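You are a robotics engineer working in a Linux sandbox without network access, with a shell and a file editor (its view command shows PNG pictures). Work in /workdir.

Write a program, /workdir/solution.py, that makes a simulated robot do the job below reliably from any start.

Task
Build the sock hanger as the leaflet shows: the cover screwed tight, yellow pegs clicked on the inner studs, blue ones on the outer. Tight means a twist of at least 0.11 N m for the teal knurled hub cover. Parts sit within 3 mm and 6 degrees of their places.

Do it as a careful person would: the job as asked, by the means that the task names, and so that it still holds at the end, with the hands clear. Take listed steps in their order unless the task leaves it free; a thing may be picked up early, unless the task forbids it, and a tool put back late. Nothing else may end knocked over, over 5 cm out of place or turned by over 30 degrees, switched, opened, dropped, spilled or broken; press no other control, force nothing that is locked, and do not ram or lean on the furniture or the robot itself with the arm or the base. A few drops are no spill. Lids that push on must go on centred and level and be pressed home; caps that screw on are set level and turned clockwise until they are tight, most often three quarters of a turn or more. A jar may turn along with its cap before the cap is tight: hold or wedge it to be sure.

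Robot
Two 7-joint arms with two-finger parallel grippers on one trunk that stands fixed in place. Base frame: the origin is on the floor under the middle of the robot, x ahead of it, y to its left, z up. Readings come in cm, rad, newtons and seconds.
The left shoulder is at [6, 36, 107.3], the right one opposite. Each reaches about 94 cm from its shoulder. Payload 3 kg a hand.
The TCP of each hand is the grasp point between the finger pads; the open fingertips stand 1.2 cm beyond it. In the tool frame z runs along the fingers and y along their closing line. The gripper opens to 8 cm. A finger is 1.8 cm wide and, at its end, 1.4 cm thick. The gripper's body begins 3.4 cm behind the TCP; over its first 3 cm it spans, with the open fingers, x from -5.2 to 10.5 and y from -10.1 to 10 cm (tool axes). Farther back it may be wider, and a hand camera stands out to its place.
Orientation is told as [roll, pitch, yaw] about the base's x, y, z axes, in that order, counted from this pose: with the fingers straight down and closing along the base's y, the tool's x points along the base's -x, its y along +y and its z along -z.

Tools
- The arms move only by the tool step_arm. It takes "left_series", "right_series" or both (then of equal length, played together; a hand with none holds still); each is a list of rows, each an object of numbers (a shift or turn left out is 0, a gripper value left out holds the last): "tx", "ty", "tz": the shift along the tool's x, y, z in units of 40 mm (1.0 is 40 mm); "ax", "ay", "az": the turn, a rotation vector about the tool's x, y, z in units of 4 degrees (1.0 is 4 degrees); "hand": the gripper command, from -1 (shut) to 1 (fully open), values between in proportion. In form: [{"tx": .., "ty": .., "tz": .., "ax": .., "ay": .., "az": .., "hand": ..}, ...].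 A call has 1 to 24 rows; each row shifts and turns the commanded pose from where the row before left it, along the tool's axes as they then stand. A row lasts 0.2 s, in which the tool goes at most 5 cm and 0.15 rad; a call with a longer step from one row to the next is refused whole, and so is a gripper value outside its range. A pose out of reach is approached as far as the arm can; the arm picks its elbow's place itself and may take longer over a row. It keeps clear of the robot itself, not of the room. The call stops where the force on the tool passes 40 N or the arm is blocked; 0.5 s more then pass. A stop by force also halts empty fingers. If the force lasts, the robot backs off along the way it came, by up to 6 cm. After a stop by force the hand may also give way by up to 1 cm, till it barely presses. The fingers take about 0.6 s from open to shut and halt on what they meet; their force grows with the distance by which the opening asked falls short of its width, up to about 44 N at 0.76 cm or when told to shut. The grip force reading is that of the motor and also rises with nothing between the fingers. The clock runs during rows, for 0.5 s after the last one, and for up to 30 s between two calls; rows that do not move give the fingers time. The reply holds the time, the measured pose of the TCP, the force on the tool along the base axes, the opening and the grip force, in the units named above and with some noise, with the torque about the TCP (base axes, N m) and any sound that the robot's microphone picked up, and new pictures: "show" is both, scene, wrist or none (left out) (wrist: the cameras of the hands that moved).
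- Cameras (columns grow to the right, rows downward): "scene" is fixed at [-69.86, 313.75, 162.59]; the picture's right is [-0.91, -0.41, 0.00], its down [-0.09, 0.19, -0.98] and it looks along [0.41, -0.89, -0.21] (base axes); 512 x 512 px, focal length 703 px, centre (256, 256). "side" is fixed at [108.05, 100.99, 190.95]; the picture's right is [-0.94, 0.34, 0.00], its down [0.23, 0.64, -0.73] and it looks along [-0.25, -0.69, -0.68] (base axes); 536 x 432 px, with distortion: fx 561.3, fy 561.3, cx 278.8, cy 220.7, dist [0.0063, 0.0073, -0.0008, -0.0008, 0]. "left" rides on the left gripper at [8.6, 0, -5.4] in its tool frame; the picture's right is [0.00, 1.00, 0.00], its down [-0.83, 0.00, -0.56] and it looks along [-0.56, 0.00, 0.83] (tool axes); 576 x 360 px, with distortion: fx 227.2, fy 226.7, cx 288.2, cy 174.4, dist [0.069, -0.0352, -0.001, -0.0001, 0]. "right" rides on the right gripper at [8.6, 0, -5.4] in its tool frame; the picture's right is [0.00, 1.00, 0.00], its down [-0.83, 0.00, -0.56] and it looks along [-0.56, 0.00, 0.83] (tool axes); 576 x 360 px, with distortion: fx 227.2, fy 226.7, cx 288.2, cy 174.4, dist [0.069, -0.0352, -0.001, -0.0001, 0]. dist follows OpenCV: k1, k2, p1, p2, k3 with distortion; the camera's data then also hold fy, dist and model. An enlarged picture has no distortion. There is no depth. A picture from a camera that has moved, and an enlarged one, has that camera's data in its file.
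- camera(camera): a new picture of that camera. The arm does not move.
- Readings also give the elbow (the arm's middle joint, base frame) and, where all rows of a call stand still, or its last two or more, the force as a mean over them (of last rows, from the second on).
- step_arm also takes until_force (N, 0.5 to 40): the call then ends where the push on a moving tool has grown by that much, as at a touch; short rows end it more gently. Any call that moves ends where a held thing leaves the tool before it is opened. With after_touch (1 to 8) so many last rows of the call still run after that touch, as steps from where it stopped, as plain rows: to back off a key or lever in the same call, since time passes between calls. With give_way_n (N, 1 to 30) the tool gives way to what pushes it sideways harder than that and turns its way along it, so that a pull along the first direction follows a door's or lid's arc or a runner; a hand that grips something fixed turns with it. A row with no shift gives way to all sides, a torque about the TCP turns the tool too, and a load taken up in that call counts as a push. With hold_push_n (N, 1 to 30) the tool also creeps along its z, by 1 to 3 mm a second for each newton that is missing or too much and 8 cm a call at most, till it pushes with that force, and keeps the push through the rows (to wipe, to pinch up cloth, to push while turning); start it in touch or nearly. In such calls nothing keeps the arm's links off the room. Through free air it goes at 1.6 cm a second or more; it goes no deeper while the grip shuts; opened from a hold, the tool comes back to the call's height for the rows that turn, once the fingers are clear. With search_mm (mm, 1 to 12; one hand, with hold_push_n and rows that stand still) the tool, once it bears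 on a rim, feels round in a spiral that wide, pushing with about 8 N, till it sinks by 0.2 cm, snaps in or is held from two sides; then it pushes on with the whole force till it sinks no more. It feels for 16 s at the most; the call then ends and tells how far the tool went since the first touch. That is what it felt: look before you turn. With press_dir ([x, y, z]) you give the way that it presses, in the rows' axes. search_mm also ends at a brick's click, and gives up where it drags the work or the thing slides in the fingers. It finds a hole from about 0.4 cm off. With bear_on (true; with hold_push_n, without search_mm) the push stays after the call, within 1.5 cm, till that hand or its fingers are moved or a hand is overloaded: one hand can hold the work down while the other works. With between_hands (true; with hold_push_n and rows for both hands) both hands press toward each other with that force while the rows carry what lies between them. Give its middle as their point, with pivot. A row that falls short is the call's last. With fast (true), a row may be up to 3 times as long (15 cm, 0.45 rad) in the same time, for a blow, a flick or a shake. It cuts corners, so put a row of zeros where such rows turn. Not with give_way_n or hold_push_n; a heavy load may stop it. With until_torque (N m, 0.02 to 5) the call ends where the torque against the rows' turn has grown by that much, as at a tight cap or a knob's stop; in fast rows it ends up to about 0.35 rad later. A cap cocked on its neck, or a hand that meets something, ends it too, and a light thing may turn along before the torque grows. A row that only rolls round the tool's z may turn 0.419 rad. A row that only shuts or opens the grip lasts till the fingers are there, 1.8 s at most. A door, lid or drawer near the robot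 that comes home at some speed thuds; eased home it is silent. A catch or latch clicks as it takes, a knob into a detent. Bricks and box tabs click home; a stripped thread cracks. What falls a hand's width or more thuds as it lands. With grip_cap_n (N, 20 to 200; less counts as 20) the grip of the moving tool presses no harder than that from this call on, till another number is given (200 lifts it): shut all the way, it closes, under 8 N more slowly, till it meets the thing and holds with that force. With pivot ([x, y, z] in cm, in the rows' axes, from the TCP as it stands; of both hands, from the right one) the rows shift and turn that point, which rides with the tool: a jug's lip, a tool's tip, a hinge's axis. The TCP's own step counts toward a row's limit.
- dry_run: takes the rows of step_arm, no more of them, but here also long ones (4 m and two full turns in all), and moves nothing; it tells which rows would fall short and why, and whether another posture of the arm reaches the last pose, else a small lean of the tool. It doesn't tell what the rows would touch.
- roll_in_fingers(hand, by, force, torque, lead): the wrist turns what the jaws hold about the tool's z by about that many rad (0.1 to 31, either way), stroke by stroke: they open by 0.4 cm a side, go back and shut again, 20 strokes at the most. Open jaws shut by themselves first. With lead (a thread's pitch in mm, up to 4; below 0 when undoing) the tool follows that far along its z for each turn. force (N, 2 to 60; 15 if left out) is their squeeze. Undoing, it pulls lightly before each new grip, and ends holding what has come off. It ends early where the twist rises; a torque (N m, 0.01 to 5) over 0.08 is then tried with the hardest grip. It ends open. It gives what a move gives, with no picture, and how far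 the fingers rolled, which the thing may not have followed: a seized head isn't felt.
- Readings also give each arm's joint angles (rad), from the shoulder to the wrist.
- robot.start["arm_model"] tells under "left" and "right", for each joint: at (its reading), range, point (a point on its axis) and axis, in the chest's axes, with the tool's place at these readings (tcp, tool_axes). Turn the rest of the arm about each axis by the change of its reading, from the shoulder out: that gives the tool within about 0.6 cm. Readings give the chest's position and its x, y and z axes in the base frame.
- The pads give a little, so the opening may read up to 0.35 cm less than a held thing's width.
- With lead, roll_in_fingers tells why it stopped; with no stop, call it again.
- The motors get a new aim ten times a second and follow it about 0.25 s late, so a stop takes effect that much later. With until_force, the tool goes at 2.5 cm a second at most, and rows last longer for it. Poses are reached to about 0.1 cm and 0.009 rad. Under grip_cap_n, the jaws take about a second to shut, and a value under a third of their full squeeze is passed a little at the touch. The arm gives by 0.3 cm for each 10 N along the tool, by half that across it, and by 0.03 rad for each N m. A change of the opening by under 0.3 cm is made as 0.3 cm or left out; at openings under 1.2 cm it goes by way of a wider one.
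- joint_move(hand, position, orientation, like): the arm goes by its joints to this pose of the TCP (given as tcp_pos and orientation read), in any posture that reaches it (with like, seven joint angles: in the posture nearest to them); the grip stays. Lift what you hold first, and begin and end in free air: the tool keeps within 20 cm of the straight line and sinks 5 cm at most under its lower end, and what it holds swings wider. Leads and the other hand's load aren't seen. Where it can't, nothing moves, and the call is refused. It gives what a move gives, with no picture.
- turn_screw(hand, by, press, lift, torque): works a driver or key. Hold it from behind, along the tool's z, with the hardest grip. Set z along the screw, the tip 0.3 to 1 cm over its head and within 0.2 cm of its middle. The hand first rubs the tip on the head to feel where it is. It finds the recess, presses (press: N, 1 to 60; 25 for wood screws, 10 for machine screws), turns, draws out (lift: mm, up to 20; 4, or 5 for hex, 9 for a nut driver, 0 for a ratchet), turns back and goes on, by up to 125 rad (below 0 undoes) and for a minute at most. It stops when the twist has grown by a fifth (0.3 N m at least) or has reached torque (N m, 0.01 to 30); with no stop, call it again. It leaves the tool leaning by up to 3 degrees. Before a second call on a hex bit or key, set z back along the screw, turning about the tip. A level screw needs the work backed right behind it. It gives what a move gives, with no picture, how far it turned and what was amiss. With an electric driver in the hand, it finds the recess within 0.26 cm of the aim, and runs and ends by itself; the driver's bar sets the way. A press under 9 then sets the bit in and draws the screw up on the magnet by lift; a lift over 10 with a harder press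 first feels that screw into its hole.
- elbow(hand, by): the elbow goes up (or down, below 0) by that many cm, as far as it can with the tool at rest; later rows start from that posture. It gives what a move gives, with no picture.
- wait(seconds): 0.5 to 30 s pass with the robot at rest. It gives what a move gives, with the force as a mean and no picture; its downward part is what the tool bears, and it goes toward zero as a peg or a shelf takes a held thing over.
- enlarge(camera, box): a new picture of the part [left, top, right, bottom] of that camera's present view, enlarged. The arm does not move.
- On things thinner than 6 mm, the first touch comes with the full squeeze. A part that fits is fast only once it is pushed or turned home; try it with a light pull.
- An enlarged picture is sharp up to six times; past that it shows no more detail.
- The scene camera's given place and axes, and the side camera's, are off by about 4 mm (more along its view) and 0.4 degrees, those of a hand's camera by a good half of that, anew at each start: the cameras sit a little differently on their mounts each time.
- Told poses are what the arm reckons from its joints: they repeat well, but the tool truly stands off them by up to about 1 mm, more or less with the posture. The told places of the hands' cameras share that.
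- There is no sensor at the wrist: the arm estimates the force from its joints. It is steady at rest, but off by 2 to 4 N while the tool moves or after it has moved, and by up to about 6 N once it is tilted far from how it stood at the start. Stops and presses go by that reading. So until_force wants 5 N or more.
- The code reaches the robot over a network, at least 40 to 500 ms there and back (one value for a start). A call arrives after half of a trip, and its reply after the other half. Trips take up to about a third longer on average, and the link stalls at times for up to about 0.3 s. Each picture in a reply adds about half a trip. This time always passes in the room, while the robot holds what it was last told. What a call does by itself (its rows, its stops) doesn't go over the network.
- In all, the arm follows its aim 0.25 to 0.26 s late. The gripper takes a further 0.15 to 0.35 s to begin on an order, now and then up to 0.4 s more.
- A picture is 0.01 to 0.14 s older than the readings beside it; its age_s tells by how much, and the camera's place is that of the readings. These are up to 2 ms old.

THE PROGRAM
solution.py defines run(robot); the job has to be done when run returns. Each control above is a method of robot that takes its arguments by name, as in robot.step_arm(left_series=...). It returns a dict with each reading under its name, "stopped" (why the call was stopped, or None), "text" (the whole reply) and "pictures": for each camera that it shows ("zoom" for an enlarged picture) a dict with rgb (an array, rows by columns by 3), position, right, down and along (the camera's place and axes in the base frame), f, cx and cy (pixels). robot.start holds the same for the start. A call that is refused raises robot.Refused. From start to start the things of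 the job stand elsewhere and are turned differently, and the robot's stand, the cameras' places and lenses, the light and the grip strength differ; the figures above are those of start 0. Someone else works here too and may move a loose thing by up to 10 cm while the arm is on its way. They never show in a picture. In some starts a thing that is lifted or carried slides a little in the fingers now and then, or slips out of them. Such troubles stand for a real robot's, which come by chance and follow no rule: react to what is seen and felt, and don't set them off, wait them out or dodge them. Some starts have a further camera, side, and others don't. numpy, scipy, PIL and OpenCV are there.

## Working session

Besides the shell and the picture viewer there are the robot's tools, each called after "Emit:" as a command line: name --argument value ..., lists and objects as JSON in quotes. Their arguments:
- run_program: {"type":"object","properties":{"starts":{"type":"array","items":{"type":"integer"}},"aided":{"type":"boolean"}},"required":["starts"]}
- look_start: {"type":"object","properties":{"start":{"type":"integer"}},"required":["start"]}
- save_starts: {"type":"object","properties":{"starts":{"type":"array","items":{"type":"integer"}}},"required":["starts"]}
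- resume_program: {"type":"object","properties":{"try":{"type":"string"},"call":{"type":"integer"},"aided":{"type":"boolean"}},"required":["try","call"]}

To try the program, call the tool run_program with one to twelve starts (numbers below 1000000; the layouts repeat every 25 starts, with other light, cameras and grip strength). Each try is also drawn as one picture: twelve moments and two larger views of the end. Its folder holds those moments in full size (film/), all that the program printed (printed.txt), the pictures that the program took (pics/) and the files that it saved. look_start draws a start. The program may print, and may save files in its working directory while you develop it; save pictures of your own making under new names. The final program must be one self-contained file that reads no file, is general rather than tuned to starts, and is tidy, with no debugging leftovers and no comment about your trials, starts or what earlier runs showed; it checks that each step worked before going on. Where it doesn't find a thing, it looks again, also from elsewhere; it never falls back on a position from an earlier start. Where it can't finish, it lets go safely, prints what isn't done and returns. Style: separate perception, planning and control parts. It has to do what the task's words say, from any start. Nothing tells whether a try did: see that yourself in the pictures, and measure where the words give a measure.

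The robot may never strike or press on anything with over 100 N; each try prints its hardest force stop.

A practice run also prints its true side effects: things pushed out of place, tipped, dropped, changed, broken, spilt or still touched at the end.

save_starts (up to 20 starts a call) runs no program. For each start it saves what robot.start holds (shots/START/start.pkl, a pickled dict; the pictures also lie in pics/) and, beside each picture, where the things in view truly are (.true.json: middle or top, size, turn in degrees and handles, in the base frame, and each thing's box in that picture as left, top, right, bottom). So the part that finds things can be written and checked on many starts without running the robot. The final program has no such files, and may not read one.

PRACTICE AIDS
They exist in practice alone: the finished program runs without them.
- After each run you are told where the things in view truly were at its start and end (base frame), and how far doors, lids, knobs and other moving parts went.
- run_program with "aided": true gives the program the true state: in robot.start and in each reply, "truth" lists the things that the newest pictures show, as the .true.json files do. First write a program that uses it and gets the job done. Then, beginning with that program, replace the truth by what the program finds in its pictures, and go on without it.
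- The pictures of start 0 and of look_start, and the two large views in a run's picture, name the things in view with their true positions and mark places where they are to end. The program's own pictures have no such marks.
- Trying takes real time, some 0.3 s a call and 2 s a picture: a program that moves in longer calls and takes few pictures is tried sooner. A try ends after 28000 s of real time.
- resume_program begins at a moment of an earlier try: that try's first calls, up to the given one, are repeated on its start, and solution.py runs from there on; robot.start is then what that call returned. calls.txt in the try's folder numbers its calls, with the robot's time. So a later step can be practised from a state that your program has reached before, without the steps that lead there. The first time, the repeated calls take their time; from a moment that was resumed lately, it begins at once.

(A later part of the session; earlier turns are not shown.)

```bash
cd /workdir && wc -l src/*.py && cat src/00_head.py src/10_geometry.py src/20_shapes_core.py src/25_parts.py
```

```text
    16 src/00_head.py
    82 src/10_geometry.py
   131 src/20_shapes_core.py
   141 src/25_parts.py
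    93 src/30_view.py
   127 src/35_fit.py
   327 src/40_survey.py
   131 src/42_bench.py
   401 src/45_plan.py
   163 src/50_control.py
   212 src/55_handling.py
   301 src/60_job.py
  2125 total
"""Builds the sock hanger: six arms into the hub, the cover screwed tight, then the pegs.

Units are cm, rad and newtons. Poses are 4 x 4 matrices in the robot's base frame.
"""

import collections
import copy
import functools
import itertools
import math

import cv2
import numpy as np
from scipy.spatial import ConvexHull
from scipy.spatial.transform import Rotation

# ============================================================================
# Geometry
# ============================================================================

UP = np.array([0.0, 0.0, 1.0])


def rotation(vector):
    return cv2.Rodrigues(np.asarray(vector, float))[0]


def rotvec(matrix):
    return Rotation.from_matrix(matrix).as_rotvec()


def frame(position=(0, 0, 0), axes=None):
    """A 4 x 4 pose."""
    pose = np.eye(4)
    pose[:3, 3] = position
    if axes is not None:
        pose[:3, :3] = axes
    return pose


def flat_frame(x, y, z, yaw):
    return frame((x, y, z), rotation((0, 0, yaw)))


def roll_frame(angle):
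    return frame(axes=rotation((angle, 0, 0)))


def twist_frame(twist):
    return frame(twist[:3], rotation(twist[3:]))


def inverse(pose):
    return frame(-pose[:3, :3].T @ pose[:3, 3], pose[:3, :3].T)


def apply(pose, points):
    return np.asarray(points, float) @ pose[:3, :3].T + pose[:3, 3]


def shifted(pose, x=0.0, y=0.0, z=0.0):
    """The pose moved along the base axes."""
    return frame((x, y, z)) @ pose


def yaw_of(pose):
    return math.atan2(pose[1, 0], pose[0, 0])


def wrap(angle, period=2 * math.pi):
    return (angle + period / 2) % period - period / 2


def heading(angle):
    return np.array([math.cos(angle), math.sin(angle)])


def grid(*axes):
    """All combinations of the values, as rows."""
    return np.array(list(itertools.product(*axes)), float)


def gap(a, b):
    """Distance (cm) and angle (rad) between two poses."""
    change = inverse(a) @ b
    return np.linalg.norm(change[:3, 3]), np.linalg.norm(rotvec(change[:3, :3]))


def hull_of(points):
    """The convex outline of points seen from above."""
    return cv2.convexHull(np.ascontiguousarray(np.asarray(points)[:, :2], np.float32))[:, 0]


def depth_in(outline, point):
    """How far a point lies inside a convex outline (negative outside)."""
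    return cv2.pointPolygonTest(outline, (float(point[0]), float(point[1])), True)


# ============================================================================
# Models of the parts and of the gripper
# ============================================================================


class Shape:
    """A rigid part as a union of convex pieces, with the edges that a camera can trace.

    `solids` are traced and hide what lies behind them, `marks` (flat outlines such as the
    mouth of a hole) are only traced, `screens` only hide, `bulk` only takes up room.
    """

    def __init__(self, solids=(), marks=(), screens=(), bulk=()):
        self.pieces = list(solids) + list(screens) + list(bulk)
        self.hulls, corners, ends, normals, owners = [], [], [], [], []
        count = 0
        for points in solids:
            hull = ConvexHull(points)
            for face, beside in enumerate(hull.neighbors):
                for k, other in enumerate(beside):
                    pair = hull.equations[[face, other], :3]
                    if other > face and pair[0] @ pair[1] < 0.9999:
                        ends.append(np.delete(hull.simplices[face], k) + count)
                        normals.append(pair)
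                        owners.append(len(self.hulls))
            self.hulls.append(np.unique(hull.equations.round(6), axis=0))
            corners.append(points)
            count += len(points)
        for points in marks:
            for k in range(len(points)):
                ends.append(np.array([k, (k + 1) % len(points)]) + count)
                normals.append([UP, UP])
                owners.append(-1)
            corners.append(points)
            count += len(points)
        for points in screens:
            self.hulls.append(np.unique(ConvexHull(points).equations.round(6), axis=0))
            corners.append(points)
        self.corners = np.vstack(corners)
        self.ends, self.normals, self.owners = np.array(ends), np.array(normals), np.array(owners)
        if ends:
            self.sharp = ((self.normals[:, 0] * self.normals[:, 1]).sum(1) < 0.8) | (self.owners < 0)

    def skins(self):
        """Points all over each piece."""
        return [cloud([piece]) for piece in self.pieces]

    def cloud(self):
        return np.vstack(self.skins)

    def hides(self, points, eye, margin=-0.004):
        """Which points (own frame) are hidden from the eye by this shape."""
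        hidden = np.zeros(len(points), bool)
        for planes in self.hulls:
            start = points @ planes[:, :3].T + planes[:, 3] - margin
            slope = (planes[:, :3] @ eye + planes[:, 3] - margin) - start
            with np.errstate(divide="ignore", invalid="ignore"):
                cross = -start / slope
            enter = np.where(slope < 0, cross, 0.0).max(1)
            leave = np.where(slope >= 0, cross, 1.0).min(1)
            hidden |= np.maximum(enter, 0.0) < np.minimum(leave, 1.0)
        return hidden

    def trace(self, view, pose, blockers=(), spacing=5.0, everywhere=False):
        """Points on the visible edges: (edge index, fraction along it, own-frame point, tangent)."""
        eye = apply(inverse(pose), view.position)
        a, b = self.corners[self.ends[:, 0]], self.corners[self.ends[:, 1]]
        facing = (self.normals * (eye - a)[:, None]).sum(2) > 0
        edges = np.flatnonzero((facing[:, 0] != facing[:, 1]) | (self.sharp & facing.all(1)))
        length = np.linalg.norm(view.project(apply(pose, a[edges])) - view.project(apply(pose, b[edges])), axis=1)
        total = np.cumsum(np.minimum(length, 2000.0))
        at = np.arange(spacing / 2, total[-1], spacing)
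        which = np.searchsorted(total, at)
        part = ((total[which] - at) / np.minimum(length[which], 2000.0))[:, None]
        edges = edges[which]
        points = a[edges] + part * (b[edges] - a[edges])
        world = apply(pose, points)
        keep = view.covers(world) | everywhere
        edges, part, points, world = edges[keep], part[keep], points[keep], world[keep]
        keep = ~self.hides(points, eye)
        for k, planes in enumerate(self.hulls):
            buried = (points @ planes[:, :3].T + planes[:, 3]).max(1) < 0.005
            keep &= ~buried | (self.owners[edges] == k) | (self.owners[edges] < 0)
        for shape, place in list(blockers) + view.blockers:
            back = inverse(place)
            keep &= ~shape.hides(apply(back, world), apply(back, view.position), margin=0.06)
        tangents = b[edges] - a[edges]
        tangents /= np.linalg.norm(tangents, axis=1, keepdims=True)
        return edges[keep], part[keep], points[keep], tangents[keep]


def box(x0, x1, y0, y1, z0, z1):
    return grid((x0, x1), (y0, y1), (z0, z1))


def ring(radius, z, centre=(0, 0), sides=20):
    a = np.arange(sides) * 2 * math.pi / sides
    radius *= 2 / (1 + math.cos(math.pi / sides))
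    return np.stack([centre[0] + radius * np.cos(a), centre[1] + radius * np.sin(a), np.full(sides, z)], 1)


def lathe(profile, centre=(0, 0), sides=20):
    """A convex body of revolution from (radius, height) pairs."""
    return np.vstack([ring(r, z, centre, sides) for r, z in profile])


def slab(outline, half):
    """An (x, z) outline drawn out to both sides in y."""
    return np.array([(x, y, z) for x, z in outline for y in (-half, half)], float)


def rod(a, b, radius):
    """A level round bar between two points."""
    along = b - a
    bar = lathe([(radius, 0), (radius, np.linalg.norm(along))], sides=12)[:, [2, 0, 1]]
    return apply(flat_frame(*a, math.atan2(along[1], along[0])), bar)


def cloud(pieces, spacing=0.6):
    """Points all over convex pieces."""
    points = []
    for piece in pieces:
        axes = [np.linspace(a, b, 2 + int((b - a) / spacing)) for a, b in zip(piece.min(0), piece.max(0))]
        nodes, planes = grid(*axes), ConvexHull(piece).equations
        depth = (nodes @ planes[:, :3].T + planes[:, 3]).max(1)
        points += [piece, nodes[(depth < 1e-6) & (depth > -0.9 * spacing)]]
    return np.vstack(points)


# Dimensions of the parts. Each part's origin is at its underside: the hub's and the cover's on
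# their axis (the hub's x along the spoke that lies 30 degrees clockwise of the hook), an arm's
# under its hole with x along it, a peg's in its socket with x across its wide side.
SPOKES = 6
HUB_RADIUS, PIN_CIRCLE, PIN_TOP, POST_TOP = 4.97, 3.1, 1.27, 2.8
HOOK_LINE = apply(flat_frame(0, 0, 0.415, math.pi / 6), [(4.9, 0, 0), (8.29, 0, 0)] + [
    (11.2 + 2.38 * math.cos(a), 2.38 * math.sin(a), 0) for a in np.linspace(-2.26, 1.47, 8)])
ARM_ROOT, ARM_MIDDLE, ARM_END, ARM_SIDE, STUD_TOP = -0.9, 5.9, 12.7, 1.4, 2.3
STUDS = {"yellow": 5.7, "blue": 11.5}
COVER_RADIUS, COVER_TOP, THREAD_START, THREAD_TURNS = 4.19, 2.1, 2.0, 3
PEG_TOP = 6.4
BOARD_HALF, BOARD_TOP = (9.97, 7.97), 0.8
BOARD_PINS = [np.array([x, y, BOARD_TOP]) for x in (-7.5, -2.5, 2.5, 7.5) for y in (-5.5, 0.0, 5.5)]
STAR_RADIUS = PIN_CIRCLE + ARM_END


def spoke_frame(index):
    """The place of an arm in the hub's frame."""
    return flat_frame(0, 0, 0, index * 2 * math.pi / SPOKES) @ frame((PIN_CIRCLE, 0, 0))


def seat_frame(kind, spoke, skew=0.0):
    """The place of a part in the hub's frame; `skew` is how far its arm is turned in its channel."""
    if kind == "cover":
        return frame((0, 0, ARM_SIDE))
    return spoke_frame(spoke) @ flat_frame(0, 0, 0, skew) @ frame((STUDS[kind], 0, ARM_SIDE) if kind in STUDS else (0, 0, 0))


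def disc_pieces():
    wedge = [(x, y, z) for x, y in ((1.72, 0), (4.585, 1.745), (4.945, 0), (4.585, -1.745)) for z in (0.1, 0.89)]
    return [lathe([(HUB_RADIUS, 0), (HUB_RADIUS, 0.34)], sides=32)] + [
        apply(flat_frame(0, 0, 0, (k + 0.5) * math.pi / 3), wedge) for k in range(SPOKES)]


def post_pieces():
    pin = lathe([(0.36, 0.1), (0.36, 1.19), (0.28, PIN_TOP)], sides=16)
    post = lathe([(0.4, 0.5), (0.4, POST_TOP - 0.11), (0.3, POST_TOP - 0.02)], sides=16)
    return [lathe([(1.19, 0.1), (1.19, 1.26)], sides=24), post] + [apply(spoke_frame(k), pin) for k in range(SPOKES)]


def hook_pieces():
    return [rod(a, b, 0.36) for a, b in zip(HOOK_LINE, HOOK_LINE[1:])]


def arm_pieces():
    pieces = [box(ARM_ROOT, 2.11, -0.7, 0.7, 0.4, ARM_SIDE), box(2.11, ARM_END - 0.03, -0.68, 0.68, 0.08, 1.35)]
    return pieces + [lathe([(0.3, 1.0), (0.3, 2.21), (0.22, 2.29)], (x, 0), 16) for x in STUDS.values()]


def cover_pieces():
    return [lathe([(COVER_RADIUS, 0), (COVER_RADIUS, 0.27)], sides=40),
            lathe([(1.59, 0.1), (1.59, COVER_TOP - 0.17), (1.45, COVER_TOP - 0.04)], sides=32)]


def peg_pieces():
    jaw = [[(0.74, 1.44), (1.045, 1.44), (0.72, 3.53), (0.257, 3.53)],
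           [(0.257, 3.53), (0.72, 3.53), (0.785, 4.9), (0.76, 5.0), (0.305, 5.0), (0.02, 4.55)],
           [(0.305, 5.0), (0.76, 5.0), (0.39, PEG_TOP - 0.02), (0.02, 6.08), (0.02, 5.43)]]
    spring = lathe([(0.41, -0.645), (0.41, 0.645)])[:, [0, 2, 1]] + (0, 0, 3.61)
    pieces = [lathe([(0.65, 0), (0.65, 1.21), (0.24, 1.4)], sides=24), lathe([(0.24, 1.39), (0.24, 3.3)], sides=12), spring]
    return pieces + [slab(outline, 0.59) * (side, 1, 1) for outline in jaw for side in (1, -1)]


HUB = Shape(disc_pieces() + post_pieces(), bulk=hook_pieces())
HUB_OUTLINE = Shape(disc_pieces() + hook_pieces())
ARM = Shape(arm_pieces(), marks=[ring(0.4, ARM_SIDE)])
COVER = Shape(cover_pieces())
PEG = Shape(peg_pieces())
BOARD = Shape([box(-BOARD_HALF[0], BOARD_HALF[0], -BOARD_HALF[1], BOARD_HALF[1], 0, BOARD_TOP)],
              bulk=[lathe([(0.25, 0), (0.25, 0.8)], sides=8) + pin for pin in BOARD_PINS])
SHAPES = {"hub": HUB, "arm": ARM, "cover": COVER, "yellow": PEG, "blue": PEG, "board": BOARD}
COLOURS = {"hub": "teal", "arm": "pale", "cover": "teal", "yellow": "yellow", "blue": "blue", "board": "wood"}

# The spine of a long part: a frame at its middle with x along it and z up when it lies flat, and its half length.
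ARM_SPINE = frame((ARM_MIDDLE, 0, 0.73))
PEG_SPINE = frame((0, 0, PEG_TOP / 2), np.array([[0, 1, 0], [0, 0, 1], [1, 0, 0]]))
SPINES = {"arm": (ARM_SPINE, ARM_END - ARM_MIDDLE), "yellow": (PEG_SPINE, PEG_TOP / 2), "blue": (PEG_SPINE, PEG_TOP / 2)}


class Thing:
    """A part at a place."""

    def __init__(self, kind, pose):
        self.kind, self.shape, self.pose = kind, SHAPES[kind], pose

    @property
    def corners(self):
        return apply(self.pose, self.shape.corners)

    @property
    def outline(self):
        return hull_of(apply(self.pose, np.vstack(self.shape.pieces)))

    @property
    def middle(self):
        return apply(self.pose, (self.shape.corners.min(0) + self.shape.corners.max(0)) / 2)

    @property
    def upright(self):
        return self.pose[2, 2] > 0.997

    @property
    def squared(self):
        """The pose that it takes between level jaws, which roll a lying arm or peg onto its nearest face."""
        if self.upright or self.kind not in SPINES:
            return self.pose
        own = SPINES[self.kind][0]
        spine = self.pose @ own
        return spine @ roll_frame(-wrap(math.atan2(spine[2, 1], spine[2, 2]), math.pi / 2)) @ inverse(own)


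def placed(things):
    return [(thing.shape, thing.pose) for thing in things]


def footprint(things):
    return np.vstack([apply(thing.pose, thing.shape.cloud) for thing in things])


# The gripper, in its tool frame.
FINGERTIP, FINGER_HALF, FINGER_THICKNESS = 1.2, 0.9, 1.4
CAMERA_HOUSING = box(2.3, 10.5, -2.2, 2.2, -9, -4.1)
WRIST = lathe([(5.2, -22), (5.2, -10)])


def gripper_pieces(opening):
    pieces = [box(-2.3, 2.3, -10.2, 10.2, -10, -3.4), box(-5.2, -2.3, -1.8, 1.8, -8, -3.6)]
    for side in (1, -1):
        inner = opening / 2
        pad = box(-FINGER_HALF, FINGER_HALF, inner, inner + FINGER_THICKNESS, -0.6, FINGERTIP)
        stem = np.vstack([box(-0.95, 0.95, inner + 0.6, inner + 1.45, -0.7, -0.6),
                          box(-1.1, 1.1, inner + 1.0, inner + 2.65, -3.4, -2.2)])
        pieces += [pad * (1, side, 1), stem * (1, side, 1)]
    return pieces


@functools.lru_cache(maxsize=None)
def gripper_cloud(opening):
    return np.vstack([cloud(gripper_pieces(opening) + [CAMERA_HOUSING], 0.7), cloud([WRIST], 1.0)])
```

```bash
cd /workdir && cat src/30_view.py src/35_fit.py
```

```text
# ============================================================================
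# Perception
# ============================================================================

GAMMA = 2.0


def even_tones(light):
    """Light on a scale on which edges in shadow count as much as bright ones."""
    return 22 * np.sqrt(255 * light ** (1 / GAMMA) + 8.0)


class View:
    """One picture with its camera; `mount` corrects the told place and axes of the camera."""

    def __init__(self, picture, mount=np.zeros(6), blockers=()):
        self.rgb = np.ascontiguousarray(picture["rgb"])
        self.told = frame(picture["position"], np.array([picture[k] for k in ("right", "down", "along")]).T)
        self.focal = np.array([picture["f"], picture.get("fy", picture["f"])], float)
        self.centre = np.array([picture["cx"], picture["cy"]], float) - 0.5
        self.dist = np.array(picture["dist"], float) if "dist" in picture else None
        self.size = np.array(self.rgb.shape[1::-1])
        self.blockers = list(blockers)
        self.light = cv2.GaussianBlur((self.rgb.astype(np.float32) / 255) ** GAMMA, (0, 0), 0.8)
        self.remount(mount)

    def remount(self, mount):
        self.pose = self.told @ twist_frame(mount)
        self.position = self.pose[:3, 3]

    def tints(self):
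        """The same picture in pure colours, free of shading and shadows."""
        view, tones = copy.copy(self), self.light ** (1 / GAMMA) + 0.02
        view.light = (1.5 * tones / tones.sum(2, keepdims=True)) ** GAMMA
        return view

    def local(self, points):
        return (points - self.position) @ self.pose[:3, :3]

    def project(self, points):
        local = self.local(np.asarray(points, float))
        depth = np.maximum(local[..., 2], 0.5)
        x, y = local[..., 0] / depth, local[..., 1] / depth
        if self.dist is not None:
            k1, k2, p1, p2, k3 = self.dist
            r2 = np.minimum(x * x + y * y, 2.4)
            gain = 1 + r2 * (k1 + r2 * (k2 + r2 * k3))
            x, y = (x * gain + 2 * p1 * x * y + p2 * (r2 + 2 * x * x),
                    y * gain + p1 * (r2 + 2 * y * y) + 2 * p2 * x * y)
        return np.stack([x, y], -1) * self.focal + self.centre

    def covers(self, points, border=4):
        pixels = self.project(points)
        return (self.local(points)[..., 2] > 1) & ((pixels > border) & (pixels < self.size - 1 - border)).all(-1)

    def scale(self, point):
        """Pixels per cm at that point."""
        return self.focal[0] / max(self.local(np.asarray(point, float))[2], 1.0)

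    def sample(self, pixels, image=None):
        """Colours at an (n, m, 2) array of pixels."""
        pixels = pixels.astype(np.float32)
        return cv2.remap(self.light if image is None else image, pixels[..., 0], pixels[..., 1],
                         cv2.INTER_LINEAR, borderMode=cv2.BORDER_REPLICATE)


def edge_normals(view, pose, points, tangents):
    """Pixels of own-frame points, and the unit vectors across and along their edges."""
    pixels = view.project(apply(pose, points))
    along = view.project(apply(pose, points + 0.01 * tangents)) - pixels
    along /= np.linalg.norm(along, axis=1, keepdims=True) + 1e-9
    return pixels, along[:, ::-1] * (1, -1), along


def find_edges(view, pixels, across, along, reach):
    """For each pixel the offset to the best image edge within reach, and that edge's strength."""
    span = int(math.ceil(reach * 1.5)) + 4
    steps = np.arange(-span, span + 1)
    line = pixels[:, None] + steps[None, :, None] * across[:, None]
    light = sum(view.sample(line + k * along[:, None]) for k in (-2.5, -1.25, 0, 1.25, 2.5)) / 5
    rows = np.arange(len(pixels))
    strength, slope = (np.linalg.norm(p[:, 2:] - p[:, :-2], axis=2) / 2 for p in (even_tones(light), light))
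    middle = strength[:, 2:-2]
    peak = (middle >= strength[:, 1:-3]) & (middle >= strength[:, 3:-1])
    merit = np.where(peak, middle, 0) * np.exp(-(steps[3:-3] / reach) ** 2)
    best = merit.argmax(1) + 2
    found = np.where(merit.max(1) > 0, strength[rows, best], 0.0)
    best += slope[rows[:, None], best[:, None] + (-1, 0, 1)].argmax(1) - 1
    left, middle, right = (slope[rows, best + k] for k in (-1, 0, 1))
    fine = np.clip(0.5 * (left - right) / np.minimum(left - 2 * middle + right, -1e-7), -0.5, 0.5)
    return steps[best + 1] + fine, found


class Fit:
    """A fitted pose; `support` is the share of the part's visible edges that the picture confirms."""

    def __init__(self, pose, support, count):
        self.pose, self.support, self.count = pose, support, count


ON_TABLE = (2.0, 2.0, 0.03, 0.0, 0.0, 0.3)
ROUND = (2.0, 2.0, 0.03, 0.0, 0.0, 0.0)
STAGES = (0.3, 0.2, 0.12, 0.07, 0.04, 0.03)


def match_edges(shape, pose, view, reach, blockers=()):
    """Own-frame edge points with their pixels, normals, offsets to the image edges and weights."""
    points, tangents = shape.trace(view, pose, blockers, spacing=4.0)[2:]
    if len(points) == 0:
        return None
    pixels, across, along = edge_normals(view, pose, points, tangents)
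    reach = max(reach * view.scale(apply(pose, points.mean(0))), 1.6)
    offset, strength = find_edges(view, pixels, across, along, reach)
    return points, pixels, across, offset, np.clip((strength - 1.5) / 6, 0, 1), reach


def robust_step(slopes, offsets, weights, widths, drift, sigma):
    """The parameter step that best explains the offsets, under a Gaussian prior."""
    step = np.zeros(len(sigma))
    for _ in range(5):
        weight = weights / (1 + ((offsets - slopes @ step) / widths) ** 2) ** 2 / (20 + 10 * widths ** 2)
        step = np.linalg.solve(slopes.T @ (slopes * weight[:, None]) + np.diag(sigma ** -2.0),
                               slopes.T @ (weight * offsets) - drift / sigma ** 2)
    return step


def fit_pose(shape, start, views, sigma=ON_TABLE, stages=STAGES, blockers=(), basis=np.eye(4)):
    """Refines a pose on image edges; sigma is the freedom along and about the axes of a basis in the part's frame."""
    sigma = np.array(sigma, float)
    free = np.flatnonzero(sigma)
    twist = np.zeros(6)

    def moved(change):
        return start @ basis @ twist_frame(change) @ inverse(basis)

    for reach in stages:
        rows = []
        for view in views:
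            found = match_edges(shape, moved(twist), view, reach, blockers)
            if found:
                points, pixels, across, offset, weight, width = found
                slopes = [((view.project(apply(moved(twist + 1e-4 * np.eye(6)[k]), points)) - pixels) * across).sum(1)
                          for k in free]
                rows.append((np.array(slopes).T / 1e-4, offset, weight, np.full(len(offset), 0.5 * width)))
        if not rows:
            return Fit(start, 0.0, 0)
        twist[free] += robust_step(*map(np.concatenate, zip(*rows)), twist[free], sigma[free])
    return rate_pose(shape, moved(twist), views, blockers)


def rate_pose(shape, pose, views, blockers=()):
    hits = []
    for view in views:
        found = match_edges(shape, pose, view, 0.12, blockers)
        if found:
            hits.append(found[4] * (np.abs(found[3]) < max(0.4 * found[5], 1.0)))
    hits = np.concatenate(hits) if hits else np.zeros(0)
    return Fit(pose, float(hits.mean()) if len(hits) else 0.0, len(hits))


def edge_scores(shape, start, view, changes, step, blockers):
    """How well the picture's edges bear out the part at each of some small changes of its pose."""
    points, tangents = shape.trace(view, start, blockers, spacing=6.0)[2:]
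    if len(points) < 10:
        return np.zeros(len(changes))
    pick = np.linspace(0, len(points) - 1, min(len(points), 300)).astype(int)
    points, tangents = points[pick], tangents[pick]
    across = edge_normals(view, start, points, tangents)[1].astype(np.float32)
    blur = max(0.5 * step * view.scale(apply(start, points.mean(0))), 0.7)
    image = cv2.GaussianBlur(even_tones(view.light), (0, 0), blur)
    slope_u, slope_v = (cv2.Sobel(image, cv2.CV_32F, a, b) * (blur / 8) for a, b in ((1, 0), (0, 1)))
    scores = []
    for poses in np.array_split(start @ changes, 1 + len(changes) // 500):
        pixels = view.project(points @ poses[:, :3, :3].transpose(0, 2, 1) + poses[:, None, :3, 3])
        du, dv = view.sample(pixels, slope_u), view.sample(pixels, slope_v)
        square = np.linalg.norm(du * across[:, :1] + dv * across[:, 1:], axis=2)
        skew = np.linalg.norm(du * across[:, 1:] - dv * across[:, :1], axis=2)
        scores.append((np.maximum(square - skew, 0) / (square + 10)).mean(1))
    return np.concatenate(scores)


def search_pose(shape, start, views, spans, step, blockers=(), basis=np.eye(4), lever=5.0):
    """The best pose on a grid round the start; spans are half widths along and about the axes of the basis."""
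    twists = grid(*(np.linspace(-span, span, 2 * math.ceil(span * (1 if k < 3 else lever) / step) + 1)
                    for k, span in enumerate(spans)))
    changes = basis @ np.array([twist_frame(twist) for twist in twists]) @ inverse(basis)
    scores = sum(edge_scores(shape, start, view, changes, step, blockers) for view in views)
    return start @ changes[(scores - 1e-6 * np.abs(twists).sum(1)).argmax()]


def fit_mount(shape, poses, views, mount):
    """The camera's error on its mount, and the part's pose, from several views of one resting part."""
    count = len(views)
    sigma = np.array([0.3] * 3 + [0.004] * 3 + [3.0, 3.0, 3.0, 0.5] + [0.03] * (3 * count))
    start = poses[0]
    state = np.concatenate([mount, np.zeros(4 + 3 * count)])

    def arrange(values, k):
        views[k].remount(values[:6])
        return shifted(start @ flat_frame(*values[6:10]), *values[10 + 3 * k:13 + 3 * k])

    for stage, reach in enumerate((0.06, 0.08, 0.06, 0.04, 0.03, 0.03)):
        rows = []
        for k, view in enumerate(views):
            pose = arrange(state, k)
            points, pixels, across, offset, weight, width = match_edges(shape, pose if stage else poses[k], view, reach)
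            target = pixels + offset[:, None] * across
            pixels = view.project(apply(pose, points))
            slopes = []
            for nudge in 1e-4 * np.eye(len(state)):
                nudged = apply(arrange(state + nudge, k), points)
                slopes.append(((view.project(nudged) - pixels) * across).sum(1) / 1e-4)
            rows.append((np.array(slopes).T, ((target - pixels) * across).sum(1), weight,
                         np.full(len(offset), 0.5 * width if stage else 15.0)))
        state += robust_step(*map(np.concatenate, zip(*rows)), state, sigma)
    for view in views:
        view.remount(state[:6])
    return state[:6], start @ flat_frame(*state[6:10])
```

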